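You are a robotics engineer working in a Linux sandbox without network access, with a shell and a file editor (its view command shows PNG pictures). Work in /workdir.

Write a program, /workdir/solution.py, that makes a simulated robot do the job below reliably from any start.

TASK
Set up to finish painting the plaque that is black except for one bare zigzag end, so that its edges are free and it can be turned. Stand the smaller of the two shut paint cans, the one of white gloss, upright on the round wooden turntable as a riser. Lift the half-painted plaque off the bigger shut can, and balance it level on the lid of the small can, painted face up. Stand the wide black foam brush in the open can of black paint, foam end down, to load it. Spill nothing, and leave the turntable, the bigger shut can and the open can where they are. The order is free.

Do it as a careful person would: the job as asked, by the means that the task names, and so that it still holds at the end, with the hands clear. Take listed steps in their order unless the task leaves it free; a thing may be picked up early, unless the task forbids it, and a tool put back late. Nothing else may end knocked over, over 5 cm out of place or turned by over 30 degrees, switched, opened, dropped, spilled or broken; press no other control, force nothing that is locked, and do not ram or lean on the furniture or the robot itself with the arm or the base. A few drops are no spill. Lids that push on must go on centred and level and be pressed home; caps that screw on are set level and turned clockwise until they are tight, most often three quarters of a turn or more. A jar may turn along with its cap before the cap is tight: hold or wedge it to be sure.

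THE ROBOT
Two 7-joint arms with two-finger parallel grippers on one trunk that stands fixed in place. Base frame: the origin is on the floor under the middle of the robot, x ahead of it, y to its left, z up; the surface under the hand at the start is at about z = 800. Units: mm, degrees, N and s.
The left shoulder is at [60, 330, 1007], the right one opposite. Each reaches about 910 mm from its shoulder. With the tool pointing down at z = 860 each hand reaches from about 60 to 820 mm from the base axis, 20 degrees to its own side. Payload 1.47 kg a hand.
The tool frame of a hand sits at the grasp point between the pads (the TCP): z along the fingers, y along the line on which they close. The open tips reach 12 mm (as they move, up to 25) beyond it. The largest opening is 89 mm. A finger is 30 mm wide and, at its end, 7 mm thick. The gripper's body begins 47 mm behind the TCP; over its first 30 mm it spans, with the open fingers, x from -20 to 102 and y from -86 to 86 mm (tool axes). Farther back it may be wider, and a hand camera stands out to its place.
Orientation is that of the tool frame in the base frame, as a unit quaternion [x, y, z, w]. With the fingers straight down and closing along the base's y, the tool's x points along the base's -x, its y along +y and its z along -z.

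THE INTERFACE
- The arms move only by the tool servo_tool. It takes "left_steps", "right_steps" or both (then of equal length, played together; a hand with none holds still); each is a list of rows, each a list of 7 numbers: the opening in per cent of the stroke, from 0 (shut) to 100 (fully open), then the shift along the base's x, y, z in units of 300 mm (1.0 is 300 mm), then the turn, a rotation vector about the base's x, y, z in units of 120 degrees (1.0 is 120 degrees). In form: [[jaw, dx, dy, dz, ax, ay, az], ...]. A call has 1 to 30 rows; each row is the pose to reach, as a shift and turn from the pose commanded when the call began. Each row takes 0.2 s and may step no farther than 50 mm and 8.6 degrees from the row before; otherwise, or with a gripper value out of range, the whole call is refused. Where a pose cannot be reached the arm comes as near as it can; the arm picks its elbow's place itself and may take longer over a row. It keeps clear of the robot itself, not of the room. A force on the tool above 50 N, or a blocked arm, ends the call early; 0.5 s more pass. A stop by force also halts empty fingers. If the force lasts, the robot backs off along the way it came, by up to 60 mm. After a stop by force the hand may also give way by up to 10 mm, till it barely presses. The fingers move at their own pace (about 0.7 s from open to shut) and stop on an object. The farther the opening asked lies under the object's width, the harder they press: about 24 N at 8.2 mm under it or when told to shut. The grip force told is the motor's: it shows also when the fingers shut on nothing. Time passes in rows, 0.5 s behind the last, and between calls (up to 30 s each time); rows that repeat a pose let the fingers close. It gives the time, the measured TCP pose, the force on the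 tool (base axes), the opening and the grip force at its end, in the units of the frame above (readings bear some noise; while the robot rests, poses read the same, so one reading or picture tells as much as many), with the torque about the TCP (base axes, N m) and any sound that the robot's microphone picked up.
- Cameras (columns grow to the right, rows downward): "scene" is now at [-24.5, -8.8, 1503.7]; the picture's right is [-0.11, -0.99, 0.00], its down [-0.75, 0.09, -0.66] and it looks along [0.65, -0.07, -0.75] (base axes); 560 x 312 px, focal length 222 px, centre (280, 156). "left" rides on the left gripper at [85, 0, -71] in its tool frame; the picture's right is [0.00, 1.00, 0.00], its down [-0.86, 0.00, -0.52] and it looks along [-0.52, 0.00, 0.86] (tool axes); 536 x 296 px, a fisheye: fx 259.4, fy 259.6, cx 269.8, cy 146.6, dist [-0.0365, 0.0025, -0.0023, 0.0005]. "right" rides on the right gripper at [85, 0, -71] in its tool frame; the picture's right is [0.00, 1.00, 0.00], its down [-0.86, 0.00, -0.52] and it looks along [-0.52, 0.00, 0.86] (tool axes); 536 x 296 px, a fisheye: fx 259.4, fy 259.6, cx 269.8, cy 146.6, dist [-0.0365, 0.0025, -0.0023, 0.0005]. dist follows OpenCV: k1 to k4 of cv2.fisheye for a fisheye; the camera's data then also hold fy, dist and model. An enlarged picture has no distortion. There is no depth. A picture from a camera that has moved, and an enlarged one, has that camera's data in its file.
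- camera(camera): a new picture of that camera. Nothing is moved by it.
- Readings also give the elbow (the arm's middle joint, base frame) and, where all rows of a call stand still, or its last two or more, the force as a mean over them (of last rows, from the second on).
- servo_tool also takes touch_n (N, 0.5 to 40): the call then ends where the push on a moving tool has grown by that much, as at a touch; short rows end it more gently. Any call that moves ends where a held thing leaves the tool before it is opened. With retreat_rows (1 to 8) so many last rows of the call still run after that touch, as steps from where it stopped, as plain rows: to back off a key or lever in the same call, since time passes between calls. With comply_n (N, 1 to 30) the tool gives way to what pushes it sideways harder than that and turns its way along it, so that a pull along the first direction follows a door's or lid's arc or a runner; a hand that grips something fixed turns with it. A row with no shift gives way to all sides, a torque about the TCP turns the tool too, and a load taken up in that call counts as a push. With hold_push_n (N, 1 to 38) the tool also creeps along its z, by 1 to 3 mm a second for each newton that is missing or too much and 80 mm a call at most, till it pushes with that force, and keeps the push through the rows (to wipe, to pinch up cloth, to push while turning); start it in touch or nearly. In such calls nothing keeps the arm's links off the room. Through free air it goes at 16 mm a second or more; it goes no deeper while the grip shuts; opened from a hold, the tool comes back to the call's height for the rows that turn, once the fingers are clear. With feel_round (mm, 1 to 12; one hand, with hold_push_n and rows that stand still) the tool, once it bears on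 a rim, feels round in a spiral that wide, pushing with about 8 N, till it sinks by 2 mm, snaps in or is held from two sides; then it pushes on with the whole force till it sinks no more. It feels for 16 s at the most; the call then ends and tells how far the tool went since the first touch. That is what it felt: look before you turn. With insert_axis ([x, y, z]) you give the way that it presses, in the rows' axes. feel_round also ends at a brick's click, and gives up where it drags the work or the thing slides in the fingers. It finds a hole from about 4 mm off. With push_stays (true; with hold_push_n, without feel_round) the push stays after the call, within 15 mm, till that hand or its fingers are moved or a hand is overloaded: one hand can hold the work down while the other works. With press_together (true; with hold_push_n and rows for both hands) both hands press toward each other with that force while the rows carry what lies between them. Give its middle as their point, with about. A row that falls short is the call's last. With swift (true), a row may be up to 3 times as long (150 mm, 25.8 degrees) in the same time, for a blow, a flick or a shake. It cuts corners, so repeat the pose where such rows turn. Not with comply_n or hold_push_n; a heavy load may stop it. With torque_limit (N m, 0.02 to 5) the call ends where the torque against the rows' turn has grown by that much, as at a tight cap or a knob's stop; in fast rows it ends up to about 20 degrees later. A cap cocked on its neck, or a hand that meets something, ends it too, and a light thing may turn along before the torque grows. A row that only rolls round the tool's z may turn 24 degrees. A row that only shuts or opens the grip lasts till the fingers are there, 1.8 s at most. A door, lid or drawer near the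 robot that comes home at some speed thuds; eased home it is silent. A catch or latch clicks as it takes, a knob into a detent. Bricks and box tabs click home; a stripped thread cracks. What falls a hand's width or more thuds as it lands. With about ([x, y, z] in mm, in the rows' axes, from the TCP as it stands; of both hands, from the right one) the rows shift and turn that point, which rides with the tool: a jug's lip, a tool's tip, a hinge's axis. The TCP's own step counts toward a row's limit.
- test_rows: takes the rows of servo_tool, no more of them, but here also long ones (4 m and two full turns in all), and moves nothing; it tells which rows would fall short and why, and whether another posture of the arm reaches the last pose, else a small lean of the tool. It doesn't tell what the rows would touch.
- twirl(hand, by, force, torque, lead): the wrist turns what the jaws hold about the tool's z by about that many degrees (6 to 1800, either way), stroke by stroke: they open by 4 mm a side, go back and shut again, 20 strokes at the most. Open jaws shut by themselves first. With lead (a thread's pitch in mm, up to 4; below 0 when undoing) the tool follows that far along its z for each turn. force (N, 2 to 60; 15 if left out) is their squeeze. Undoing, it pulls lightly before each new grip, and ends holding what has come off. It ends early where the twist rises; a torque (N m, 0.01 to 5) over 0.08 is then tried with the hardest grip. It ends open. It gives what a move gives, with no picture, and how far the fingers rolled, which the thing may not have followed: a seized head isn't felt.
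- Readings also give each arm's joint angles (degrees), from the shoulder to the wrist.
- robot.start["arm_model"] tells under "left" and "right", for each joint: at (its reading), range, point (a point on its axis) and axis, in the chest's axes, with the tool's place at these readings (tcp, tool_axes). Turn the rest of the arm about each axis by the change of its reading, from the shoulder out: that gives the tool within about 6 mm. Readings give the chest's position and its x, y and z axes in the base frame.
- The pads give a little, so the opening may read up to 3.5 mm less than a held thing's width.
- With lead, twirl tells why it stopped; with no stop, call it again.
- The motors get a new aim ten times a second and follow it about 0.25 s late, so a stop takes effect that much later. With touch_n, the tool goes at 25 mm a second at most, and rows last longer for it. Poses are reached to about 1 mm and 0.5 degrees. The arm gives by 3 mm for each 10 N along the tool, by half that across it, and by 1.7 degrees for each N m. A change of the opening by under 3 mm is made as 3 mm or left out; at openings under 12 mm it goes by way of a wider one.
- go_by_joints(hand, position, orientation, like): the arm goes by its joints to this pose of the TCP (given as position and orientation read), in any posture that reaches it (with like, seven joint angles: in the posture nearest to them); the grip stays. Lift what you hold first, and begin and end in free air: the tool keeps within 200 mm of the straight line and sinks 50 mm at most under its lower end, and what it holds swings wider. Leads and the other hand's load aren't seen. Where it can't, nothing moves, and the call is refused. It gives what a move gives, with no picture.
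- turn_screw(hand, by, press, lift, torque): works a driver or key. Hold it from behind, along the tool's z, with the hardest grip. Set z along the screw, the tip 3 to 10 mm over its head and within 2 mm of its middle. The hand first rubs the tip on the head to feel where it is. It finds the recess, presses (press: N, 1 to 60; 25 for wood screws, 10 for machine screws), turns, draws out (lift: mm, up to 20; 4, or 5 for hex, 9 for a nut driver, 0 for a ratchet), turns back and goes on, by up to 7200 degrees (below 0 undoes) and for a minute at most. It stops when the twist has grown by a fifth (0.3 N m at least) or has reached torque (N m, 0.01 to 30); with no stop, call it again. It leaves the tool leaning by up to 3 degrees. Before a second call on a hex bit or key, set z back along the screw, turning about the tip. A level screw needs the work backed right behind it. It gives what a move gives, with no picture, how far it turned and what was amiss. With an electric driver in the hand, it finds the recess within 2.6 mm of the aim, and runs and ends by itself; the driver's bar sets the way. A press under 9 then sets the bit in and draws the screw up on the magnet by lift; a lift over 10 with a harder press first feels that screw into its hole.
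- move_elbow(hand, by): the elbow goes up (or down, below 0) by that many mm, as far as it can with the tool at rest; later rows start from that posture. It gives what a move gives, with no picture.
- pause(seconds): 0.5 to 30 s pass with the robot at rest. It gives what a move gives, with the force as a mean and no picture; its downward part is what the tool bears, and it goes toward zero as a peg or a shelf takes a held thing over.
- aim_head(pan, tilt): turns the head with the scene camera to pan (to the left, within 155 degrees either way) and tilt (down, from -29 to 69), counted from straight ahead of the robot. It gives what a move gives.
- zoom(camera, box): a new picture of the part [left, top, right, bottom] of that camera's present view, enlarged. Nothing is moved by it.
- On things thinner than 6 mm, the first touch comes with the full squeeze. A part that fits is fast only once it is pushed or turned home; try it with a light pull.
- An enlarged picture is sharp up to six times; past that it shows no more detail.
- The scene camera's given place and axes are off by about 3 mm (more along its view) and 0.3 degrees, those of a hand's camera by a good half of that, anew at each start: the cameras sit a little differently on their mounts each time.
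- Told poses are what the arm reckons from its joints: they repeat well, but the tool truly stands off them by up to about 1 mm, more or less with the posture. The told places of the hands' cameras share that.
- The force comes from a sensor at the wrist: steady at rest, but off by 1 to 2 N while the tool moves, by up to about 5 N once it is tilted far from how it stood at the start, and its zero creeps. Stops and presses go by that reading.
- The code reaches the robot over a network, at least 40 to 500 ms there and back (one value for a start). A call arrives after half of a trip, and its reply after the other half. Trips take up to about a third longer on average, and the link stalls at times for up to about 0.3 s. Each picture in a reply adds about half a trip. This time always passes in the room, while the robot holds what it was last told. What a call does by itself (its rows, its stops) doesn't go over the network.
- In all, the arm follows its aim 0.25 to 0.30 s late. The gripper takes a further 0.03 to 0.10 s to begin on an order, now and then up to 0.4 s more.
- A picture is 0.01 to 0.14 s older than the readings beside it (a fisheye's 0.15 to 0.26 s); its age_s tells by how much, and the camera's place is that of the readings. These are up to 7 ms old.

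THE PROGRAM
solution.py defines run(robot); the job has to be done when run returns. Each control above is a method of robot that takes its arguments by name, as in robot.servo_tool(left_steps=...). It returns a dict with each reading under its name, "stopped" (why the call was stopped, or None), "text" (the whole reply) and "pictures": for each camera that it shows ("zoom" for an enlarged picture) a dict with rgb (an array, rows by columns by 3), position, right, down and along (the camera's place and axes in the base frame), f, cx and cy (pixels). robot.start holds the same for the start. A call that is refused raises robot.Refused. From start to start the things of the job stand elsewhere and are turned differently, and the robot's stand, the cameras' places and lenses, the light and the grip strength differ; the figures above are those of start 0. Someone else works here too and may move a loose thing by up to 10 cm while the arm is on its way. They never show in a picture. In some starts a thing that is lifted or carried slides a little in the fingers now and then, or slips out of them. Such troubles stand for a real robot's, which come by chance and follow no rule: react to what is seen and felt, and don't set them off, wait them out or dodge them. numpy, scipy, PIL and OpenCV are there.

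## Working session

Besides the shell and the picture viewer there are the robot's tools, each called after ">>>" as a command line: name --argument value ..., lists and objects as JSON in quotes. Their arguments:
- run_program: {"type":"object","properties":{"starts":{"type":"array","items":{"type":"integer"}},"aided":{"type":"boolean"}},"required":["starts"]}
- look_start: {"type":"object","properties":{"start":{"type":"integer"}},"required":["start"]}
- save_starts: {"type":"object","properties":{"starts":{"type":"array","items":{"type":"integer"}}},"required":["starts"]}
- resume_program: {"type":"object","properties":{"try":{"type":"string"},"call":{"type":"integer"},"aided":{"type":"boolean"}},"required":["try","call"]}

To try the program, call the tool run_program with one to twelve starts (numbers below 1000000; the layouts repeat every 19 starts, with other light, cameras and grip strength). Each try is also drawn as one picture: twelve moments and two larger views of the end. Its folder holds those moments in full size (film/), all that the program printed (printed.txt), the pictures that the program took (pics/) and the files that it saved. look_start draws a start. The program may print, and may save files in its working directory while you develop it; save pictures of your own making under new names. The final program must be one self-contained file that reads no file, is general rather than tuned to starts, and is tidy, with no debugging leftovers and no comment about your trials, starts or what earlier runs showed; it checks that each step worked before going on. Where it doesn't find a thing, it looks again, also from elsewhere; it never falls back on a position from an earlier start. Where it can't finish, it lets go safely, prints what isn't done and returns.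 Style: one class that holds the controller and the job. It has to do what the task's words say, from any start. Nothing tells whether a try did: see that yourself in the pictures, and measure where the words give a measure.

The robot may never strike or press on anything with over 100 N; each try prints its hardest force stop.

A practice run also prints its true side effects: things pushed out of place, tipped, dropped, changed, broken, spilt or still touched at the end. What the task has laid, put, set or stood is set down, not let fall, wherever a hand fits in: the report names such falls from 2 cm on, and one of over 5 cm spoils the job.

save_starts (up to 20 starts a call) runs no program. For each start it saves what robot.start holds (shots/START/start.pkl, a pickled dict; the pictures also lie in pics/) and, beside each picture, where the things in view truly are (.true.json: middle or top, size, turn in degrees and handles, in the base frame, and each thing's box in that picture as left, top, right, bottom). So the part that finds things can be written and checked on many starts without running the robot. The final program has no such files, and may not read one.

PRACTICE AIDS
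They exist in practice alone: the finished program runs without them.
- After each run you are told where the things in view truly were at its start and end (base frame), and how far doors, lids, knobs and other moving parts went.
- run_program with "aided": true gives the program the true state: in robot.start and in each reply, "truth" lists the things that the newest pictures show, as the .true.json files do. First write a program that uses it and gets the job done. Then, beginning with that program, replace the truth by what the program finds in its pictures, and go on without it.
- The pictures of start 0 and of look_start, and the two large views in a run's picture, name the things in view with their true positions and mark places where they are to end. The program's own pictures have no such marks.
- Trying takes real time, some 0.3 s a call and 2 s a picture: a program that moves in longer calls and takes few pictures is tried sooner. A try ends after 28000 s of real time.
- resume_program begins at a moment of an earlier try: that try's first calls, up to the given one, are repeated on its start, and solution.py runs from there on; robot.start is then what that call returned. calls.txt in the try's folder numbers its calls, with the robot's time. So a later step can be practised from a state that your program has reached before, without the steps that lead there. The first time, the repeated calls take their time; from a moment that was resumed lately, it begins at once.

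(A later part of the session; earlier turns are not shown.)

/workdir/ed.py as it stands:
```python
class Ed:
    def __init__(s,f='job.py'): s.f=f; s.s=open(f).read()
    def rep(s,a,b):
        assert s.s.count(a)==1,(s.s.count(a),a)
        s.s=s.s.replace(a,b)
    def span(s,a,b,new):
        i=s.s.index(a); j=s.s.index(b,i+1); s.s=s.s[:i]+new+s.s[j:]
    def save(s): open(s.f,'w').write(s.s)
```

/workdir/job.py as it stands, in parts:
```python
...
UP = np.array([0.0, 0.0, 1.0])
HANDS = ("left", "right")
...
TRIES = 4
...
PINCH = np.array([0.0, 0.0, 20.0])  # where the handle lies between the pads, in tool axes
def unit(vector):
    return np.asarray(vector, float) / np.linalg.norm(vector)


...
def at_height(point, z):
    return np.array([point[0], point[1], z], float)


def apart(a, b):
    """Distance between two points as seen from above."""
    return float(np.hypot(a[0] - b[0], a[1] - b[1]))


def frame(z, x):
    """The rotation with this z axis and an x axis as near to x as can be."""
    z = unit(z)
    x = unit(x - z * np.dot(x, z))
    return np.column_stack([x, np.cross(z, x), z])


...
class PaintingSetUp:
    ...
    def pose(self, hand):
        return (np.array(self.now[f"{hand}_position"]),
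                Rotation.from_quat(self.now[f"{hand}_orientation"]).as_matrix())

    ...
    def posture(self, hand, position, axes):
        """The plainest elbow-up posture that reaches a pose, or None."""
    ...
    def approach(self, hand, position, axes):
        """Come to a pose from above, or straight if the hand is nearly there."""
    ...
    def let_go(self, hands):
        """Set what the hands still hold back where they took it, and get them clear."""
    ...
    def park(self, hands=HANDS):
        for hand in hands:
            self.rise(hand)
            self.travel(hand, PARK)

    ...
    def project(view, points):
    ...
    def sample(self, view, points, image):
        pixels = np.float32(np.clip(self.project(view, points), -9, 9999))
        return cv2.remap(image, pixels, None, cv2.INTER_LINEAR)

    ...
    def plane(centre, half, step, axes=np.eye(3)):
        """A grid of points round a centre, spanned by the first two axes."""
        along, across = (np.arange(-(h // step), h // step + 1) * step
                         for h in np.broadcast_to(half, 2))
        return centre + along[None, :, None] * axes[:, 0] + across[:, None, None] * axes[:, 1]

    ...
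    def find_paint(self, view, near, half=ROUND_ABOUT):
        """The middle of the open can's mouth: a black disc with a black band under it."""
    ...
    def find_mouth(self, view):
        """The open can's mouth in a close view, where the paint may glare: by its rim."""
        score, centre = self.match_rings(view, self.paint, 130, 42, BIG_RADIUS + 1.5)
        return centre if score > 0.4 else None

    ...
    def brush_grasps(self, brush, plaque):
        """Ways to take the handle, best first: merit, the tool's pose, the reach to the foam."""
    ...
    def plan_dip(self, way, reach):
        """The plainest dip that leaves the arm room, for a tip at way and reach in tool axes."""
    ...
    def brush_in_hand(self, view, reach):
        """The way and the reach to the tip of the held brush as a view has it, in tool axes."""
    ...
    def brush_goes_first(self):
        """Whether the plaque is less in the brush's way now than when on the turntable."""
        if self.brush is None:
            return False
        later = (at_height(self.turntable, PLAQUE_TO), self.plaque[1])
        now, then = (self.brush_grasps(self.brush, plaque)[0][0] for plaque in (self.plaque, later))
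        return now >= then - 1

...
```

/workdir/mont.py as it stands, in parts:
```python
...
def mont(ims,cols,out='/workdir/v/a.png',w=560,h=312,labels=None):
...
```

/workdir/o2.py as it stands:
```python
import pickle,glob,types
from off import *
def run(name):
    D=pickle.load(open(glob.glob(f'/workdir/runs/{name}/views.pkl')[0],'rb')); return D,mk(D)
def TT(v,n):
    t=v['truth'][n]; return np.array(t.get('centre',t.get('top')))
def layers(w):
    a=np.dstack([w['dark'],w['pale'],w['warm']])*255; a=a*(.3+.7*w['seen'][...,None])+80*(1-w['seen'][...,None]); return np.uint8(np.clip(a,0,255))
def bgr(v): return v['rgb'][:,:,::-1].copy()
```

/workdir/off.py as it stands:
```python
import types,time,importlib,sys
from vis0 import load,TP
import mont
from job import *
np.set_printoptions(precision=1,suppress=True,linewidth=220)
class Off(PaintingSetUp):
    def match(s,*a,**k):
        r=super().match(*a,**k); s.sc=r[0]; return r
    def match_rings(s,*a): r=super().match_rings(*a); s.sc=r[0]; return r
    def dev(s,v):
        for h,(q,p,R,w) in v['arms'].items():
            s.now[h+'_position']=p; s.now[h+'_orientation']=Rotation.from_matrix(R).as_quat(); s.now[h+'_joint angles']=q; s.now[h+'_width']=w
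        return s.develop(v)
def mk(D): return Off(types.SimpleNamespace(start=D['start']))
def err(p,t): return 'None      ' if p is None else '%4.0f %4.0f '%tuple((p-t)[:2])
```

```bash
cd /workdir && for s in 8 9 17 14 0; do echo "== $s"; grep -A3 -B3 "in hand\|not to be seen" runs/014_start$s/log.txt | grep "in hand\|rings\|brush \|dip\|not to" | grep -v "moved\|slid" | cut -c1-130; done; python3 - <<'E'
from o2 import *
ims=[]
for s in (8,9,17,14,0):
    D,b=run(f'014_start{s}')
    for v in D['V']:
        if v['by'][-2:]==['load_brush','look_hand']:
            w=b.dev(v); p,R=b.pose('left'); g=b.plane(p+R@PINCH-60*UP,(150,190),1,frame(R[:,1],np.cross(-UP,R[:,1])))
            ims+=[b.sample(w,g,bgr(v)),b.sample(w,g,layers(w))]
mont.mont(ims,8,w=210,h=266)
E
```

```text
== 8
[68 t=107.7] rings black enamel can [ 3. -2.] 0.54
[68 t=107.7] brush along 4 across -1 z 0 yaw 0.2 slope -46.6 0.37
[68 t=107.7] in hand pitch 54.2 reach 172 centre est [-30.   0.  61.] true [-33.  -1.  56.]
[68 t=107.7] dip (-6, 78, array([ 6., 15., -0., 79.,  0., 62., -0.]))
[73 t=114.2] rings black enamel can [ 2. -4.] 0.49
[73 t=114.2] brush along -5 across 0 z 6 yaw 0.4 slope -76.4 0.31
[73 t=114.2] in hand pitch 52.3 reach 164 centre est [-26.   0.  54.] true [-34.  -0.  57.]
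== 9
[152 t=257.1] dip (8, 12, array([ 13.,  52.,  -2.,  73.,  33., -39., -25.]))
[162 t=274.6] rings black enamel can [-0. -1.] 0.39
[162 t=274.6] brush along -1 across -0 z 0 yaw -0.6 slope -77.5 0.61
[162 t=274.6] in hand pitch -11.8 reach 142 centre est [-21.   0.  16.] true [-28.   0.  15.]
== 17
[109 t=178.5] dip (28, 6, array([ 13.,  33.,  -3., 100.,  50., -55., -33.]))
[119 t=197.5] rings black enamel can [-2. -8.] 0.42
[119 t=197.5] brush along -0 across -0 z -2 yaw 0.1 slope -77.6 0.59
[119 t=197.5] in hand pitch -11.4 reach 162 centre est [-40.  -0.  12.] true [-40.   0.  13.]
== 14
[115 t=209.4] dip (-14, 24, array([ 14.,  37.,  -0.,  85.,   0., -21.,   0.]))
[125 t=226.1] rings black enamel can [-3. -1.] 0.5
[125 t=226.1] brush along 1 across 0 z 1 yaw 1.5 slope -86.2 0.41
[125 t=226.1] in hand pitch 4.7 reach 162 centre est [-41.  -0.  23.] true [-43.  -0.  18.]
[125 t=226.1] dip (-14, 29, array([ 14.,  36.,  -0.,  84.,  -0., -13.,   0.]))
[127 t=228.8] rings black enamel can [-3. -0.] 0.47
[127 t=228.8] brush None 0.25
[167 t=308.3] dip (-13, 24, array([ 13.,  37.,  -0.,  85.,   0., -21.,   0.]))
[177 t=325.3] rings black enamel can [-4. -0.] 0.47
[177 t=325.3] brush along 10 across 0 z -40 yaw 0.9 slope -75.0 0.26
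[177 t=325.3] in hand pitch -2.2 reach 203 centre est [-82.  -0.  17.] true [-42.  -0.  20.]
[177 t=325.3] dip (-13, 22, array([ 13.,  37.,  -0.,  80.,  -0., -18.,   0.]))
[179 t=328.2] rings black enamel can [-2.  1.] 0.57
[179 t=328.2] brush along -1 across -0 z 2 yaw 0.8 slope -84.5 0.27
[179 t=328.2] in hand pitch 3.4 reach 161 centre est [-40.  -0.  22.] true [-42.   0.  20.]
[179 t=328.2] dip (-13, 27, array([ 13.,  36.,  -0.,  85.,  -0., -15.,   0.]))
[181 t=331.1] rings black enamel can [-4. -0.] 0.45
[181 t=331.1] brush along -0 across 0 z 1 yaw 0.2 slope -78.1 0.3
[181 t=331.1] in hand pitch 2.5 reach 161 centre est [-40.   0.  22.] true [-42.  -0.  20.]
== 0
[50 t=68.8] dip (6, 24, array([ -6.,  38.,   0.,  85.,  -0., -20.,   0.]))
[60 t=83.3] rings black enamel can [-1.  3.] 0.38
[60 t=83.3] brush along 0 across 0 z 5 yaw 0.3 slope -74.5 0.53
[60 t=83.3] in hand pitch -3.8 reach 162 centre est [-41.   0.  17.] true [-44.  -0.  18.]
[60 t=83.3] dip (6, 20, array([ -6.,  40.,   0.,  85.,  -0., -26.,   0.]))
[62 t=85.3] rings black enamel can [-2.  4.] 0.4
[62 t=85.3] brush along 2 across 0 z 5 yaw -0.5 slope -78.6 0.53
[62 t=85.3] in hand pitch -3.8 reach 162 centre est [-41.   0.  17.] true [-44.  -1.  18.]
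```

View /workdir/v/a.png

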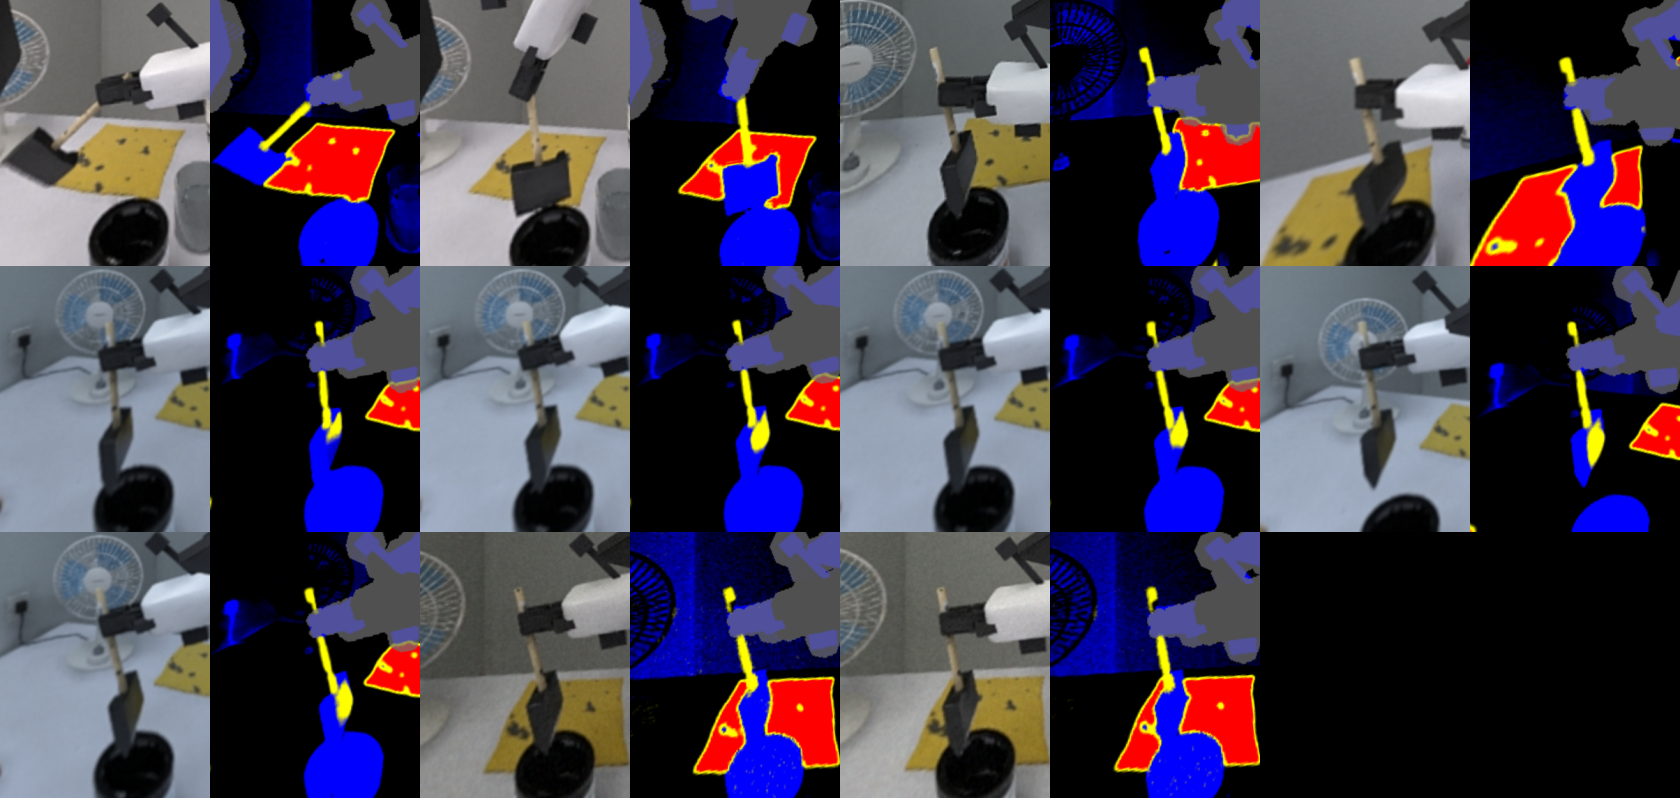

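```bash
cd /workdir && python3 - <<'E'
from o2 import *
for s in (8,9,17,14,0):
    D,b=run(f'014_start{s}')
    for v in D['V']:
        if v['by'][-2:]==['load_brush','look_hand'] or v['by'][-2]=='measure_brush':
            w=b.dev(v); t=v['truth']['wide foam brush']; c=np.array(t['centre']); way=unit(TT(v,'wide foam brush head')-c)
            rgb=np.float32(v['rgb']); g=rgb.mean(2); lo,hi=np.percentile(g,[70,92]); rgb/=np.median(rgb[(g>=lo)&(g<=hi)],axis=0)
            wm=(rgb[...,0]-rgb[...,2])/(rgb[...,0]+rgb[...,2]+.3)
            P=(c+np.outer([-85,-20,0,20,35,60,75,90,105],way))[None]
            print(s,v['by'][-2][:4],'grey',(b.sample(w,P,w['grey'])[0]*100).round(),'warm',(b.sample(w,P,wm)[0]*100).round())
            if s==14 and v['by'][-2]=='load_brush':
                m=np.zeros(g.shape,np.uint8); q=b.project(w,c+85*way); cv2.circle(m,tuple(np.int32(q)),12,1,-1); m=(m>0)&(w['pale']>.5); print('   foam pale',m.sum(),np.percentile(w['grey'][m],[5,50,95]).round(2).tolist(),np.percentile(wm[m],[5,50,95]).round(2).tolist())
E
```

```text
8 meas grey [77. 83. 85. 71. 70. 30. 32. 33. 41.] warm [15. 14. 14. 14. 15.  1.  1.  0. -0.]
8 meas grey [68. 77. 78. 56. 72. 18. 20. 20. 23.] warm [14. 14. 14. 15. 15.  1.  2.  2.  0.]
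8 load grey [57. 61. 68. 67. 68. 39. 25. 26. 27.] warm [11. 13. 13. 12. 12. 11.  0. -0. -0.]
8 load grey [24. 70. 70. 66. 65. 22. 24. 26. 22.] warm [-0. 13. 12. 18. 16.  8. -0. -0.  0.]
9 meas grey [66. 84. 89. 59. 92. 16. 19. 19. 21.] warm [14. 14. 13. 13. 13.  0.  0.  2.  2.]
9 meas grey [59. 88. 85. 86. 89. 24. 48. 49. 29.] warm [15. 14. 14. 14. 14.  1.  1.  1.  0.]
9 load grey [83. 20. 42. 53. 42. 28. 27. 28. 28.] warm [14.  1. 13. 15. 14. 11. -0. -0.  1.]
17 meas grey [81. 84. 89. 81. 85. 16. 19. 18. 18.] warm [15. 14. 14. 15. 13.  6.  3.  3.  3.]
17 meas grey [81. 92. 94. 96. 91. 14. 16. 19. 19.] warm [13. 14. 14. 13. 14.  6.  1.  1.  3.]
17 load grey [91. 21. 54. 67. 55. 53. 14. 15. 16.] warm [14.  1. 15. 15. 14. 15.  2.  3.  1.]
14 meas grey [87. 91. 91. 75. 88. 15. 17. 20. 21.] warm [14. 14. 14. 13. 14.  1.  0.  1.  1.]
14 meas grey [92. 89. 89. 90. 85. 14. 16. 18. 17.] warm [14. 14. 14. 14. 15.  1.  2. -1.  1.]
14 load grey [83. 31. 55. 59. 37. 32. 25. 36. 38.] warm [14. 11. 14. 15. 12. 11.  8.  2. -1.]
   foam pale 67 [0.19, 0.28, 0.35] [0.08, 0.1, 0.13]
14 load grey [86. 29. 56. 62. 39. 38. 22. 28. 34.] warm [13.  8. 15. 15. 12. 12. 15. 16.  3.]
   foam pale 203 [0.19, 0.26, 0.33] [0.09, 0.15, 0.2]
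14 meas grey [90. 92. 88. 76. 88. 17. 18. 20. 19.] warm [13. 13. 14. 14. 14.  1.  0.  2. -0.]
14 meas grey [88. 85. 87. 90. 84. 14. 17. 18. 18.] warm [14. 14. 13. 14. 14.  1.  1.  3.  1.]
14 load grey [82. 37. 58. 56. 46. 34. 21. 29. 36.] warm [13. 10. 14. 14. 12. 13. 12.  7.  0.]
   foam pale 180 [0.17, 0.28, 0.34] [0.08, 0.14, 0.22]
14 load grey [87. 40. 63. 65. 47. 30. 23. 26. 28.] warm [13. 10. 15. 15. 14. 10. 10. 15. 15.]
   foam pale 250 [0.22, 0.28, 0.33] [0.08, 0.15, 0.19]
14 load grey [81. 38. 60. 65. 41. 37. 24. 27. 30.] warm [14. 10. 14. 15. 12. 12.  8. 10.  7.]
   foam pale 209 [0.19, 0.28, 0.32] [0.08, 0.13, 0.2]
0 meas grey [64. 63. 64. 70. 50. 39. 25. 24. 16.] warm [13. 14. 14. 15. 12.  2.  1.  2.  2.]
0 meas grey [68. 75. 75. 73. 44. 12. 13. 14. 15.] warm [15. 15. 15. 16. 12.  3.  0. -0.  1.]
0 load grey [79. 51. 73. 68. 63. 16. 21. 20. 24.] warm [13. 12. 13. 15. 13.  3.  0. -1.  1.]
0 load grey [82. 44. 71. 71. 62. 17. 27. 29. 28.] warm [11. 11. 12. 12. 14.  6. -1.  1. -1.]
```

```bash
cd /workdir && python3 - <<'E'
from ed import Ed
e=Ed()
e.rep('''        view["warm"] = np.clip((warmth - 0.04) / 0.07, 0, 1)
''','''        view["warm"] = (np.clip((warmth - 0.04) / 0.07, 0, 1)
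                        * np.clip((view["grey"] + warmth - 0.44) / 0.1, 0, 1))
''')
e.save()
E
cat > t7.py <<'E'
from o2 import *
import sys
def berr(r,t):
    if r is None: return 'None'
    e=r[0]+21*r[1]-t['centre']; way=unit(np.array(t['head'])-t['centre']); return 'along %.0f perp %.0f ang %.1f'%(e@way,np.linalg.norm(e-way*(e@way)),np.degrees(np.arccos(min(1,way@r[1]))))
for f in sorted(glob.glob('runs/%s_*/views.pkl'%sys.argv[1])):
    D,b=run(f.split('/')[1])
    for v in D['V']:
        if v['by'][-2:]==['load_brush','look_hand']:
            w=b.dev(v); b.paint=at_height(TT(v,'black enamel can'),909); p,R=b.pose('left')
            o=[err(b.find_paint(w,b.paint+[10,10,0],130),b.paint),round(b.sc,2),err(b.find_mouth(w),b.paint),round(b.sc,2)]
            way,reach=b.brush_in_hand(w,0); c=TT(v,'wide foam brush'); tip=c+121*unit(TT(v,'wide foam brush head')-c)
            print(f[5:17],*o,'tip err (tool)',PINCH+reach*way-R.T@(tip-p),round(b.sc,2))
E
python3 t7.py 014
```

```text
014_start0/v    1    7  0.6 None       0.38 tip err (tool) [ 4.7  0.7 -1.4] 0.52
014_start0/v    1    7  0.6   -2    4  0.4 tip err (tool) [ 4.8  1.1 -1.7] 0.51
014_start14/    1    2  0.57   -3   -1  0.5 tip err (tool) [ 1.4  0.7 -0.5] 0.45
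014_start14/    1    3  0.57   -3   -0  0.47 tip err (tool) [ 0.5  0.3 -1.1] 0.49
014_start14/    1    3  0.58   -4   -0  0.47 tip err (tool) [ 1.8  0.1 -0.8] 0.5
014_start14/   -1    1  0.56   -2    1  0.58 tip err (tool) [ 1.1 -0.   1.1] 0.51
014_start14/    1    4  0.57   -4   -0  0.45 tip err (tool) [ 1.2  0.2 -1.5] 0.53
014_start17/    1   -2  0.58   -2   -8  0.42 tip err (tool) [-2.4  0.5  3.6] 0.59
014_start8/v    4   -0  0.63    3   -2  0.54 tip err (tool) [-0.3  1.3  0.4] 0.37
014_start8/v    4    1  0.57    2   -4  0.49 tip err (tool) [ -0.   -0.6 -10.6] 0.33
014_start9/v    1    2  0.64 None       0.39 tip err (tool) [ 0.2 -0.3  2.4] 0.54
```

```bash
cd /workdir && python3 - <<'E'
from ed import Ed
e=Ed()
e.rep('''            tip, mouth = reach * way, self.find_mouth(view)
''','''            tip, mouth = reach * way, self.find_paint(view, self.paint, 130)
''')
e.rep("apart(mouth, self.paint) > 12:","apart(mouth, self.paint) > 15:")
e.span("        for merit, position, axes, reach in self.brush_grasps(brush, self.plaque):",'        self.approach("left", position + 140','''        for merit, position, axes, reach in self.brush_grasps(brush, self.plaque):
            if (merit > -6 and self.posture("left", position + 100 * UP, axes) is not None
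                    and self.plan_dip(axes.T @ brush[1], reach) is not None):
                break
        else:
            raise RuntimeError("there is no room for the hand round the brush")
''')
e.span("    def attempt(","    def brush_goes_first(",'''    def clear_hands(self):
        """Put back what is held and park, the idle hands first."""
        holding = list(self.taken)
        for hands in ([hand for hand in HANDS if hand not in holding], holding):
            self.let_go(hands)
            self.park(hands)

    def attempt(self, step, check):
        """Do a step until its check passes, clearing the hands after each go."""
        for _ in range(TRIES):
            try:
                step()
            except (RuntimeError, self.robot.Refused) as trouble:
                print(f"{step.__name__}: {trouble}")
            self.clear_hands()
            if check():
                return True
        return False

''')
e.save()
E
```

```text
(no output)
```

>>> run_program --starts '[20,21,23,24,25,26,29,31,32,35,37,53]' --aided true

```text
start 20: the program ran to its end; ended at 227 s after 143 calls; force stops 0; side effects: none; picture: runs/015_start20/film.png
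truly, at the start (base frame, mm): white enamel can middle [227.0, -456.0, 836.0], turned -53.0 degrees; turntable top [584.0, -289.0, 857.0], turned -90.0 degrees; half-painted plaque middle [330.0, -30.0, 921.0], turned -90.0 degrees; white enamel can lid middle [227.0, -456.0, 872.0], turned -53.0 degrees; wide foam brush middle [491.0, 300.0, 808.0], turned 145.0 degrees; black enamel can middle [843.0, 359.0, 854.0], turned 147.0 degrees; varnish can middle [330.0, -30.0, 854.0], turned -90.0 degrees; turntable tray middle [584.0, -289.0, 851.0], turned to -0.0 degrees (shut 0.0, open 360.0); wide foam brush head middle [423.0, 348.0, 811.0]; middle table drawer middle [410.0, -150.0, 701.0], slid to 0.0 (shut 0.0, open 320.0); painting turntable middle [584.0, -289.0, 819.0], turned -90.0 degrees
truly, at the end (base frame, mm): white enamel can middle [587.0, -286.0, 893.0], turned -52.0 degrees; turntable top [584.0, -289.0, 857.0], turned -90.0 degrees; half-painted plaque middle [587.0, -287.0, 942.0], turned -90.0 degrees; wide foam brush middle [879.0, 359.0, 905.0], turned -178.0 degrees; black enamel can middle [843.0, 359.0, 854.0], turned 147.0 degrees; lid middle [550.0, 680.0, 1035.0], turned -50.0 degrees; spirits bottle middle [550.0, 680.0, 921.0], turned -50.0 degrees; paint can key middle [350.0, 498.0, 803.0], turned -90.0 degrees; stir stick middle [260.0, 500.0, 802.0], turned -90.0 degrees; narrow foam brush middle [525.0, 479.0, 919.0], turned 90.0 degrees; brush pot middle [525.0, 515.0, 852.0], turned -90.0 degrees; bare plaque middle [535.0, -770.0, 809.0], turned -88.0 degrees; sanding block middle [300.0, -950.0, 815.0], turned -90.0 degrees
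truly, parts that move: turntable tray turns from 0 (shut) to 360 (open) degrees: -0 at the start, -0 to -0 on the way, -0 at the end; middle table drawer slides from 0 (shut) to 320 (open) mm: 0 at the start, 0 to 0 on the way, 0 at the end; left table drawer slides from 0 (shut) to 320 (open) mm: 0 at the start, 0 to 0 on the way, 0 at the end; right table drawer slides from 0 (shut) to 320 (open) mm: 0 at the start, 0 to 0 on the way, 0 at the end; desk fan vanes turns from 0 (shut) to 180 (open) degrees: 0 at the start, 0 to 0 on the way, 0 at the end; desk fan speed dial turns from 0 (shut) to 120 (open) degrees: 0 at the start, 0 to 0 on the way, 0 at the end
[51] servo_tool slid brush [-50.  -0.  32.] [-50.   0.  36.] 2

start 21: the program ran to its end; ended at 221 s after 140 calls; force stops 0; side effects: none; picture: runs/015_start21/film.png
truly, at the start (base frame, mm): white enamel can middle [375.0, -234.0, 836.0], turned -35.0 degrees; turntable top [584.0, -189.0, 857.0], turned -90.0 degrees; half-painted plaque middle [330.0, 70.0, 921.0], turned -90.0 degrees; white enamel can lid middle [375.0, -234.0, 872.0], turned -35.0 degrees; wide foam brush middle [536.0, 49.0, 808.0], turned -47.0 degrees; black enamel can middle [782.0, 161.0, 854.0], turned 116.0 degrees; varnish can middle [330.0, 70.0, 854.0], turned -90.0 degrees; turntable tray middle [584.0, -189.0, 851.0], turned to -0.0 degrees (shut 0.0, open 360.0)
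truly, at the end (base frame, mm): white enamel can middle [586.0, -188.0, 893.0], turned -37.0 degrees; turntable top [584.0, -189.0, 857.0], turned -90.0 degrees; half-painted plaque middle [586.0, -182.0, 942.0], turned -91.0 degrees; white enamel can lid middle [586.0, -188.0, 929.0], turned -37.0 degrees; wide foam brush middle [818.0, 153.0, 905.0], turned 168.0 degrees; black enamel can middle [782.0, 161.0, 854.0], turned 116.0 degrees; lid middle [550.0, 780.0, 1035.0], turned -50.0 degrees; stir stick middle [260.0, 600.0, 802.0], turned -90.0 degrees; paint can key middle [350.0, 598.0, 803.0], turned -90.0 degrees; narrow foam brush middle [525.0, 579.0, 919.0], turned 90.0 degrees; spirits bottle middle [550.0, 780.0, 921.0], turned -50.0 degrees; sanding block middle [300.0, -850.0, 815.0], turned -90.0 degrees; brush pot middle [525.0, 615.0, 852.0], turned -90.0 degrees; bare plaque middle [535.0, -670.0, 809.0], turned -88.0 degrees; rinsing tub middle [575.0, 495.0, 847.0], turned -90.0 degrees
truly, parts that move: turntable tray turns from 0 (shut) to 360 (open) degrees: -0 at the start, -0.2 to -0 on the way, -0.1 at the end; left table drawer slides from 0 (shut) to 320 (open) mm: 0 at the start, 0 to 0 on the way, 0 at the end; middle table drawer slides from 0 (shut) to 320 (open) mm: 0 at the start, 0 to 0 on the way, 0 at the end

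start 23: the program ran to its end; ended at 471 s after 270 calls; force stops 0; side effects: none; picture: runs/015_start23/film.png
truly, at the start (base frame, mm): white enamel can middle [259.0, -469.0, 836.0], turned 118.0 degrees; turntable top [584.0, -189.0, 857.0], turned -90.0 degrees; half-painted plaque middle [330.0, 70.0, 921.0], turned -90.0 degrees; white enamel can lid middle [259.0, -469.0, 872.0], turned 118.0 degrees; wide foam brush middle [538.0, 336.0, 808.0], turned 10.0 degrees; black enamel can middle [726.0, 395.0, 854.0], turned 176.0 degrees; varnish can middle [330.0, 70.0, 854.0], turned -90.0 degrees; turntable tray middle [584.0, -189.0, 851.0], turned to -0.0 degrees (shut 0.0, open 360.0)
truly, at the end (base frame, mm): white enamel can middle [588.0, -189.0, 893.0], turned 113.0 degrees; turntable top [584.0, -189.0, 857.0], turned -90.0 degrees; half-painted plaque middle [587.0, -183.0, 942.0], turned -90.0 degrees; wide foam brush middle [762.0, 398.0, 905.0], turned -174.0 degrees; black enamel can middle [726.0, 395.0, 854.0], turned 176.0 degrees; lid middle [550.0, 780.0, 1035.0], turned -50.0 degrees; stir stick middle [260.0, 600.0, 802.0], turned -90.0 degrees; paint can key middle [350.0, 598.0, 803.0], turned -90.0 degrees; narrow foam brush middle [525.0, 579.0, 919.0], turned 90.0 degrees; sanding block middle [300.0, -850.0, 815.0], turned -90.0 degrees; spirits bottle middle [550.0, 780.0, 921.0], turned -50.0 degrees; brush pot middle [525.0, 615.0, 852.0], turned -90.0 degrees; bare plaque middle [535.0, -670.0, 809.0], turned -88.0 degrees; rinsing tub middle [575.0, 495.0, 847.0], turned -90.0 degrees
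truly, parts that move: turntable tray turns from 0 (shut) to 360 (open) degrees: -0 at the start, -0 to 0.4 on the way, 0.4 at the end; right table drawer slides from 0 (shut) to 320 (open) mm: 0 at the start, 0 to 0 on the way, 0 at the end; left table drawer slides from 0 (shut) to 320 (open) mm: 0 at the start, 0 to 0 on the way, 0 at the end; middle table drawer slides from 0 (shut) to 320 (open) mm: 0 at the start, 0 to 0 on the way, 0 at the end; narrow foam brush tip turns from 0 (shut) to 40 (open) degrees: 0 at the start, 0 to 0 on the way, 0 at the end
[50] stopped servo_tool stopped in row 3 (left hand): the held thing left the tool; the comman [495. 328. 887.] [ 286. -652. 1134.]
load_brush: it slipped out of the fingers
[142] stopped servo_tool stopped in row 4 (right hand): the held thing left the tool; the comma [ 287.  652. 1134.] [ 258. -472.  937.]
stand_can: it slipped out of the fingers
[173] stopped servo_tool stopped in row 4 (right hand): the held thing left the tool; the comma [ 286.  652. 1134.] [ 354. -390.  938.]
[173] servo_tool moved can [257.0, -470.0, 928.0] [ 344. -432.  836.] 111.0 0
stand_can: it slipped out of the fingers
[197] stopped servo_tool stopped in row 4 (right hand): the held thing left the tool; the comma [ 286.  652. 1134.] [ 343. -434.  938.]
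stand_can: it slipped out of the fingers
[222] servo_tool slid can [-1. -1. 12.] [-3.  0. 18.] 1

start 24: the program ran to its end; ended at 1393 s after 933 calls; force stops 0; side effects: none; picture: runs/015_start24/film.png
truly, at the start (base frame, mm): white enamel can middle [266.0, -267.0, 836.0], turned 81.0 degrees; turntable top [584.0, -239.0, 857.0], turned -90.0 degrees; half-painted plaque middle [330.0, 20.0, 921.0], turned -90.0 degrees; white enamel can lid middle [266.0, -267.0, 872.0], turned 81.0 degrees; wide foam brush middle [685.0, 185.0, 808.0], turned 61.0 degrees; black enamel can middle [813.0, 186.0, 854.0], turned -127.0 degrees; varnish can middle [330.0, 20.0, 854.0], turned -90.0 degrees; turntable tray middle [584.0, -239.0, 851.0], turned to -0.0 degrees (shut 0.0, open 360.0)
truly, at the end (base frame, mm): white enamel can middle [587.0, -240.0, 893.0], turned 81.0 degrees; turntable top [584.0, -239.0, 857.0], turned -90.0 degrees; half-painted plaque middle [587.0, -236.0, 942.0], turned -90.0 degrees; wide foam brush middle [685.0, 185.0, 808.0], turned 61.0 degrees; black enamel can middle [813.0, 186.0, 854.0], turned -127.0 degrees; paint can key middle [350.0, 548.0, 803.0], turned -90.0 degrees; narrow foam brush middle [525.0, 529.0, 919.0], turned 90.0 degrees; spirits bottle middle [550.0, 730.0, 921.0], turned -50.0 degrees; brush pot middle [525.0, 565.0, 852.0], turned -90.0 degrees; sanding block middle [300.0, -900.0, 815.0], turned -90.0 degrees; bare plaque middle [535.0, -720.0, 809.0], turned -88.0 degrees
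truly, parts that move: turntable tray turns from 0 (shut) to 360 (open) degrees: -0 at the start, -0.2 to -0 on the way, -0.2 at the end; left table drawer slides from 0 (shut) to 320 (open) mm: 0 at the start, 0 to 0 on the way, 0 at the end; right table drawer slides from 0 (shut) to 320 (open) mm: 0 at the start, 0 to 0 on the way, 0 at the end; middle table drawer slides from 0 (shut) to 320 (open) mm: 0 at the start, 0 to 0 on the way, 0 at the end
load_brush: the wide brush is not to be seen
load_brush: the wide brush is not to be seen
load_brush: the wide brush is not to be seen
load_brush: the wide brush is not to be seen
load_brush: the wide brush is not to be seen
load_brush: the wide brush is not to be seen
load_brush: the wide brush is not to be seen
load_brush: the wide brush is not to be seen
not done: the wide brush does not stand in the black paint

start 25: the program ran to its end; ended at 233 s after 146 calls; force stops 0; side effects: none; picture: runs/015_start25/film.png
truly, at the start (base frame, mm): white enamel can middle [237.0, -579.0, 836.0], turned 94.0 degrees; turntable top [584.0, -239.0, 857.0], turned -90.0 degrees; half-painted plaque middle [330.0, 20.0, 921.0], turned -90.0 degrees; white enamel can lid middle [237.0, -579.0, 872.0], turned 94.0 degrees; wide foam brush middle [544.0, 42.0, 808.0], turned 28.0 degrees; black enamel can middle [716.0, 347.0, 854.0], turned 111.0 degrees; varnish can middle [330.0, 20.0, 854.0], turned -90.0 degrees; turntable tray middle [584.0, -239.0, 851.0], turned to -0.0 degrees (shut 0.0, open 360.0)
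truly, at the end (base frame, mm): white enamel can middle [583.0, -241.0, 893.0], turned 93.0 degrees; turntable top [584.0, -239.0, 857.0], turned -92.0 degrees; half-painted plaque middle [582.0, -236.0, 942.0], turned -90.0 degrees; wide foam brush middle [752.0, 350.0, 905.0], turned -177.0 degrees; black enamel can middle [716.0, 347.0, 854.0], turned 111.0 degrees; lid middle [550.0, 730.0, 1035.0], turned -50.0 degrees; paint can key middle [350.0, 548.0, 803.0], turned -90.0 degrees; stir stick middle [260.0, 550.0, 802.0], turned -90.0 degrees; narrow foam brush middle [525.0, 529.0, 919.0], turned 90.0 degrees; spirits bottle middle [550.0, 730.0, 921.0], turned -50.0 degrees; brush pot middle [525.0, 565.0, 852.0], turned -90.0 degrees; sanding block middle [300.0, -900.0, 815.0], turned -90.0 degrees; bare plaque middle [535.0, -720.0, 809.0], turned -88.0 degrees
truly, parts that move: turntable tray turns from 0 (shut) to 360 (open) degrees: -0 at the start, -1.6 to -0 on the way, -1.6 at the end; left table drawer slides from 0 (shut) to 320 (open) mm: 0 at the start, 0 to 0 on the way, 0 at the end; middle table drawer slides from 0 (shut) to 320 (open) mm: 0 at the start, 0 to 0 on the way, 0 at the end

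start 26: the program ran to its end; ended at 252 s after 170 calls; force stops 0; side effects: none; picture: runs/015_start26/film.png
truly, at the start (base frame, mm): white enamel can middle [350.0, -238.0, 836.0], turned 53.0 degrees; turntable top [634.0, -289.0, 857.0], turned -90.0 degrees; half-painted plaque middle [380.0, -30.0, 921.0], turned -90.0 degrees; white enamel can lid middle [350.0, -238.0, 872.0], turned 53.0 degrees; wide foam brush middle [616.0, 237.0, 808.0], turned 57.0 degrees; black enamel can middle [832.0, 166.0, 854.0], turned -107.0 degrees; varnish can middle [380.0, -30.0, 854.0], turned -90.0 degrees
truly, at the end (base frame, mm): white enamel can middle [638.0, -288.0, 893.0], turned 53.0 degrees; turntable top [634.0, -289.0, 857.0], turned -90.0 degrees; half-painted plaque middle [638.0, -282.0, 942.0], turned -90.0 degrees; wide foam brush middle [867.0, 159.0, 905.0], turned 169.0 degrees; black enamel can middle [832.0, 166.0, 854.0], turned -107.0 degrees; lid middle [600.0, 680.0, 1035.0], turned -50.0 degrees; stir stick middle [310.0, 500.0, 802.0], turned -90.0 degrees; paint can key middle [400.0, 498.0, 803.0], turned -90.0 degrees; spirits bottle middle [600.0, 680.0, 921.0], turned -50.0 degrees; narrow foam brush middle [575.0, 479.0, 919.0], turned 90.0 degrees; brush pot middle [575.0, 515.0, 852.0], turned -90.0 degrees; sanding block middle [350.0, -950.0, 815.0], turned -90.0 degrees
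truly, parts that move: left table drawer slides from 0 (shut) to 320 (open) mm: 0 at the start, 0 to 0 on the way, 0 at the end; turntable tray turns from 0 (shut) to 360 (open) degrees: -0 at the start, -0 to 0.5 on the way, 0.5 at the end; middle table drawer slides from 0 (shut) to 320 (open) mm: 0 at the start, 0 to 0 on the way, 0 at the end; right table drawer slides from 0 (shut) to 320 (open) mm: 0 at the start, 0 to 0 on the way, 0 at the end

start 29: the program ran to its end; ended at 228 s after 139 calls; force stops 0; side effects: none; picture: runs/015_start29/film.png
truly, at the start (base frame, mm): white enamel can middle [243.0, -309.0, 836.0], turned 134.0 degrees; turntable top [584.0, -239.0, 857.0], turned -90.0 degrees; half-painted plaque middle [330.0, 20.0, 921.0], turned -90.0 degrees; white enamel can lid middle [243.0, -309.0, 872.0], turned 134.0 degrees; wide foam brush middle [559.0, 259.0, 808.0], turned 67.0 degrees; black enamel can middle [779.0, 111.0, 854.0], turned -117.0 degrees; varnish can middle [330.0, 20.0, 854.0], turned -90.0 degrees; turntable tray middle [584.0, -239.0, 851.0], turned to -0.0 degrees (shut 0.0, open 360.0)
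truly, at the end (base frame, mm): white enamel can middle [587.0, -236.0, 893.0], turned 135.0 degrees; turntable top [584.0, -239.0, 857.0], turned -89.0 degrees; half-painted plaque middle [586.0, -231.0, 942.0], turned -90.0 degrees; wide foam brush middle [814.0, 102.0, 904.0], turned 163.0 degrees; black enamel can middle [779.0, 111.0, 854.0], turned -117.0 degrees; lid middle [550.0, 730.0, 1035.0], turned -50.0 degrees; paint can key middle [350.0, 548.0, 803.0], turned -90.0 degrees; stir stick middle [260.0, 550.0, 802.0], turned -90.0 degrees; narrow foam brush middle [525.0, 529.0, 919.0], turned 90.0 degrees; spirits bottle middle [550.0, 730.0, 921.0], turned -50.0 degrees; brush pot middle [525.0, 565.0, 852.0], turned -90.0 degrees; sanding block middle [300.0, -900.0, 815.0], turned -90.0 degrees; bare plaque middle [535.0, -720.0, 809.0], turned -88.0 degrees
truly, parts that move: turntable tray turns from 0 (shut) to 360 (open) degrees: -0 at the start, -0 to 0.7 on the way, 0.7 at the end; left table drawer slides from 0 (shut) to 320 (open) mm: 0 at the start, 0 to 0 on the way, 0 at the end; middle table drawer slides from 0 (shut) to 320 (open) mm: 0 at the start, 0 to 0 on the way, 0 at the end; right table drawer slides from 0 (shut) to 320 (open) mm: 0 at the start, 0 to 0 on the way, 0 at the end

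start 31: the program ran to its end; ended at 242 s after 149 calls; force stops 0; side effects: none; picture: runs/015_start31/film.png
truly, at the start (base frame, mm): white enamel can middle [276.0, -379.0, 836.0], turned -20.0 degrees; turntable top [584.0, -289.0, 857.0], turned -90.0 degrees; half-painted plaque middle [330.0, -30.0, 921.0], turned -90.0 degrees; white enamel can lid middle [276.0, -379.0, 872.0], turned -20.0 degrees; wide foam brush middle [519.0, 133.0, 808.0], turned 9.0 degrees; black enamel can middle [767.0, 121.0, 854.0], turned 144.0 degrees; varnish can middle [330.0, -30.0, 854.0], turned -90.0 degrees; wide foam brush head middle [601.0, 146.0, 811.0]; turntable tray middle [584.0, -289.0, 851.0], turned to -0.0 degrees (shut 0.0, open 360.0); painting turntable middle [584.0, -289.0, 819.0], turned -90.0 degrees; middle table drawer middle [410.0, -150.0, 701.0], slid to 0.0 (shut 0.0, open 320.0)
truly, at the end (base frame, mm): white enamel can middle [589.0, -290.0, 893.0], turned -20.0 degrees; turntable top [584.0, -289.0, 857.0], turned -90.0 degrees; half-painted plaque middle [589.0, -286.0, 942.0], turned -90.0 degrees; wide foam brush middle [802.0, 114.0, 904.0], turned 165.0 degrees; black enamel can middle [767.0, 121.0, 854.0], turned 144.0 degrees; lid middle [550.0, 680.0, 1035.0], turned -50.0 degrees; spirits bottle middle [550.0, 680.0, 921.0], turned -50.0 degrees; paint can key middle [350.0, 498.0, 803.0], turned -90.0 degrees; stir stick middle [260.0, 500.0, 802.0], turned -90.0 degrees; narrow foam brush middle [525.0, 479.0, 919.0], turned 90.0 degrees; brush pot middle [525.0, 515.0, 852.0], turned -90.0 degrees; bare plaque middle [535.0, -770.0, 809.0], turned -88.0 degrees; sanding block middle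 [300.0, -950.0, 815.0], turned -90.0 degrees
truly, parts that move: turntable tray turns from 0 (shut) to 360 (open) degrees: -0 at the start, -0.1 to -0 on the way, -0 at the end; middle table drawer slides from 0 (shut) to 320 (open) mm: 0 at the start, 0 to 0 on the way, 0 at the end; left table drawer slides from 0 (shut) to 320 (open) mm: 0 at the start, 0 to 0 on the way, 0 at the end; right table drawer slides from 0 (shut) to 320 (open) mm: 0 at the start, 0 to 0 on the way, 0 at the end

start 32: the program ran to its end; ended at 243 s after 138 calls; force stops 0; side effects: none; picture: runs/015_start32/film.png
truly, at the start (base frame, mm): white enamel can middle [453.0, -415.0, 836.0], turned -20.0 degrees; turntable top [634.0, -239.0, 857.0], turned -90.0 degrees; half-painted plaque middle [380.0, 20.0, 921.0], turned -90.0 degrees; white enamel can lid middle [453.0, -415.0, 872.0], turned -20.0 degrees; wide foam brush middle [562.0, 286.0, 808.0], turned 107.0 degrees; black enamel can middle [777.0, 38.0, 854.0], turned -14.0 degrees; varnish can middle [380.0, 20.0, 854.0], turned -90.0 degrees
truly, at the end (base frame, mm): white enamel can middle [636.0, -239.0, 893.0], turned -20.0 degrees; turntable top [634.0, -239.0, 857.0], turned -90.0 degrees; half-painted plaque middle [635.0, -234.0, 942.0], turned -90.0 degrees; wide foam brush middle [812.0, 28.0, 905.0], turned 160.0 degrees; black enamel can middle [777.0, 38.0, 854.0], turned -14.0 degrees; lid middle [600.0, 730.0, 1035.0], turned -50.0 degrees; stir stick middle [310.0, 550.0, 802.0], turned -90.0 degrees; paint can key middle [400.0, 548.0, 803.0], turned -90.0 degrees; narrow foam brush middle [575.0, 529.0, 919.0], turned 90.0 degrees; spirits bottle middle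 [600.0, 730.0, 921.0], turned -50.0 degrees; sanding block middle [350.0, -900.0, 815.0], turned -90.0 degrees; brush pot middle [575.0, 565.0, 852.0], turned -90.0 degrees; bare plaque middle [585.0, -720.0, 809.0], turned -88.0 degrees
truly, parts that move: left table drawer slides from 0 (shut) to 320 (open) mm: 0 at the start, 0 to 0 on the way, 0 at the end; turntable tray turns from 0 (shut) to 360 (open) degrees: -0 at the start, -0.1 to 0.1 on the way, 0 at the end; middle table drawer slides from 0 (shut) to 320 (open) mm: 0 at the start, 0 to 0 on the way, 0 at the end; right table drawer slides from 0 (shut) to 320 (open) mm: 0 at the start, 0 to 0 on the way, 0 at the end

start 35: the program ran to its end; ended at 1450 s after 970 calls; force stops 0; side effects: none; picture: runs/015_start35/film.png
truly, at the start (base frame, mm): white enamel can middle [359.0, -493.0, 836.0], turned 108.0 degrees; turntable top [584.0, -239.0, 857.0], turned -90.0 degrees; half-painted plaque middle [330.0, 20.0, 921.0], turned -90.0 degrees; white enamel can lid middle [359.0, -493.0, 872.0], turned 108.0 degrees; wide foam brush middle [634.0, 138.0, 808.0], turned 25.0 degrees; black enamel can middle [866.0, 185.0, 854.0], turned -152.0 degrees; varnish can middle [330.0, 20.0, 854.0], turned -90.0 degrees; middle table drawer middle [411.0, -100.0, 701.0], slid to 0.0 (shut 0.0, open 320.0); turntable tray middle [584.0, -239.0, 851.0], turned to -0.0 degrees (shut 0.0, open 360.0); wide foam brush head middle [710.0, 173.0, 811.0]; painting turntable middle [584.0, -239.0, 819.0], turned -90.0 degrees
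truly, at the end (base frame, mm): white enamel can middle [587.0, -237.0, 893.0], turned 108.0 degrees; turntable top [584.0, -239.0, 857.0], turned -91.0 degrees; half-painted plaque middle [587.0, -232.0, 942.0], turned -90.0 degrees; wide foam brush middle [634.0, 138.0, 808.0], turned 25.0 degrees; black enamel can middle [866.0, 185.0, 854.0], turned -152.0 degrees; paint can key middle [350.0, 548.0, 803.0], turned -90.0 degrees; narrow foam brush middle [525.0, 529.0, 919.0], turned 90.0 degrees; spirits bottle middle [550.0, 730.0, 921.0], turned -50.0 degrees; brush pot middle [525.0, 565.0, 852.0], turned -90.0 degrees; sanding block middle [300.0, -900.0, 815.0], turned -90.0 degrees; bare plaque middle [535.0, -720.0, 809.0], turned -88.0 degrees
truly, parts that move: middle table drawer slides from 0 (shut) to 320 (open) mm: 0 at the start, 0 to 0 on the way, 0 at the end; turntable tray turns from 0 (shut) to 360 (open) degrees: -0 at the start, -0.6 to -0 on the way, -0.6 at the end; left table drawer slides from 0 (shut) to 320 (open) mm: 0 at the start, 0 to 0 on the way, 0 at the end; right table drawer slides from 0 (shut) to 320 (open) mm: 0 at the start, 0 to 0 on the way, 0 at the end
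load_brush: the wide brush is not to be seen
load_brush: the wide brush is not to be seen
load_brush: the wide brush is not to be seen
load_brush: the wide brush is not to be seen
load_brush: the wide brush is not to be seen
load_brush: the wide brush is not to be seen
load_brush: the wide brush is not to be seen
load_brush: the wide brush is not to be seen
not done: the wide brush does not stand in the black paint

start 37: the program ran to its end; ended at 391 s after 260 calls; force stops 0; side effects: none; picture: runs/015_start37/film.png
truly, at the start (base frame, mm): white enamel can middle [436.0, -378.0, 836.0], turned 40.0 degrees; turntable top [584.0, -189.0, 857.0], turned -90.0 degrees; half-painted plaque middle [330.0, 70.0, 921.0], turned -90.0 degrees; white enamel can lid middle [436.0, -378.0, 872.0], turned 40.0 degrees; wide foam brush middle [576.0, 281.0, 808.0], turned -48.0 degrees; black enamel can middle [773.0, 237.0, 854.0], turned 28.0 degrees; varnish can middle [330.0, 70.0, 854.0], turned -90.0 degrees; turntable tray middle [584.0, -189.0, 851.0], turned to -0.0 degrees (shut 0.0, open 360.0)
truly, at the end (base frame, mm): white enamel can middle [582.0, -191.0, 893.0], turned 38.0 degrees; turntable top [584.0, -189.0, 857.0], turned -91.0 degrees; half-painted plaque middle [583.0, -185.0, 942.0], turned -90.0 degrees; white enamel can lid middle [582.0, -191.0, 929.0], turned 38.0 degrees; wide foam brush middle [808.0, 233.0, 903.0], turned 173.0 degrees; black enamel can middle [773.0, 237.0, 854.0], turned 28.0 degrees; lid middle [550.0, 780.0, 1035.0], turned -50.0 degrees; stir stick middle [260.0, 600.0, 802.0], turned -90.0 degrees; paint can key middle [350.0, 598.0, 803.0], turned -90.0 degrees; narrow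 foam brush middle [525.0, 579.0, 919.0], turned 90.0 degrees; sanding block middle [300.0, -850.0, 815.0], turned -90.0 degrees; spirits bottle middle [550.0, 780.0, 921.0], turned -50.0 degrees; brush pot middle [525.0, 615.0, 852.0], turned -90.0 degrees; bare plaque middle [535.0, -670.0, 809.0], turned -88.0 degrees; rinsing tub middle [575.0, 495.0, 847.0], turned -90.0 degrees
truly, parts that move: turntable tray turns from 0 (shut) to 360 (open) degrees: -0 at the start, -0.8 to -0 on the way, -0.8 at the end; middle table drawer slides from 0 (shut) to 320 (open) mm: 0 at the start, 0 to 0 on the way, 0 at the end; right table drawer slides from 0 (shut) to 320 (open) mm: 0 at the start, 0 to 0 on the way, 0 at the end
load_brush: the wide brush is not to be seen

start 53: the program ran to its end; ended at 291 s after 174 calls; force stops 0; side effects: none; picture: runs/015_start53/film.png
truly, at the start (base frame, mm): white enamel can middle [304.0, -180.0, 836.0], turned 40.0 degrees; turntable top [584.0, -289.0, 857.0], turned -90.0 degrees; half-painted plaque middle [330.0, -30.0, 921.0], turned -90.0 degrees; white enamel can lid middle [304.0, -180.0, 872.0], turned 40.0 degrees; wide foam brush middle [541.0, -32.0, 808.0], turned -118.0 degrees; black enamel can middle [845.0, 97.0, 854.0], turned -152.0 degrees; varnish can middle [330.0, -30.0, 854.0], turned -90.0 degrees; wide foam brush head middle [502.0, -105.0, 811.0]; turntable tray middle [584.0, -289.0, 851.0], turned to -0.0 degrees (shut 0.0, open 360.0)
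truly, at the end (base frame, mm): white enamel can middle [588.0, -289.0, 893.0], turned 39.0 degrees; turntable top [584.0, -289.0, 857.0], turned -90.0 degrees; half-painted plaque middle [590.0, -290.0, 942.0], turned -90.0 degrees; wide foam brush middle [879.0, 87.0, 904.0], turned 164.0 degrees; black enamel can middle [845.0, 97.0, 854.0], turned -152.0 degrees; lid middle [550.0, 680.0, 1035.0], turned -50.0 degrees; spirits bottle middle [550.0, 680.0, 921.0], turned -50.0 degrees; paint can key middle [350.0, 498.0, 803.0], turned -90.0 degrees; stir stick middle [260.0, 500.0, 802.0], turned -90.0 degrees; narrow foam brush middle [525.0, 479.0, 919.0], turned 90.0 degrees; brush pot middle [525.0, 515.0, 852.0], turned -90.0 degrees; bare plaque middle [535.0, -770.0, 809.0], turned -88.0 degrees; sanding block middle [300.0, -950.0, 815.0], turned -90.0 degrees
truly, parts that move: turntable tray turns from 0 (shut) to 360 (open) degrees: -0 at the start, -0.3 to 0.1 on the way, -0.1 at the end; left table drawer slides from 0 (shut) to 320 (open) mm: 0 at the start, 0 to 0 on the way, 0 at the end; middle table drawer slides from 0 (shut) to 320 (open) mm: 0 at the start, 0 to 0 on the way, 0 at the end; right table drawer slides from 0 (shut) to 320 (open) mm: 0 at the start, 0 to 0 on the way, 0 at the end
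```

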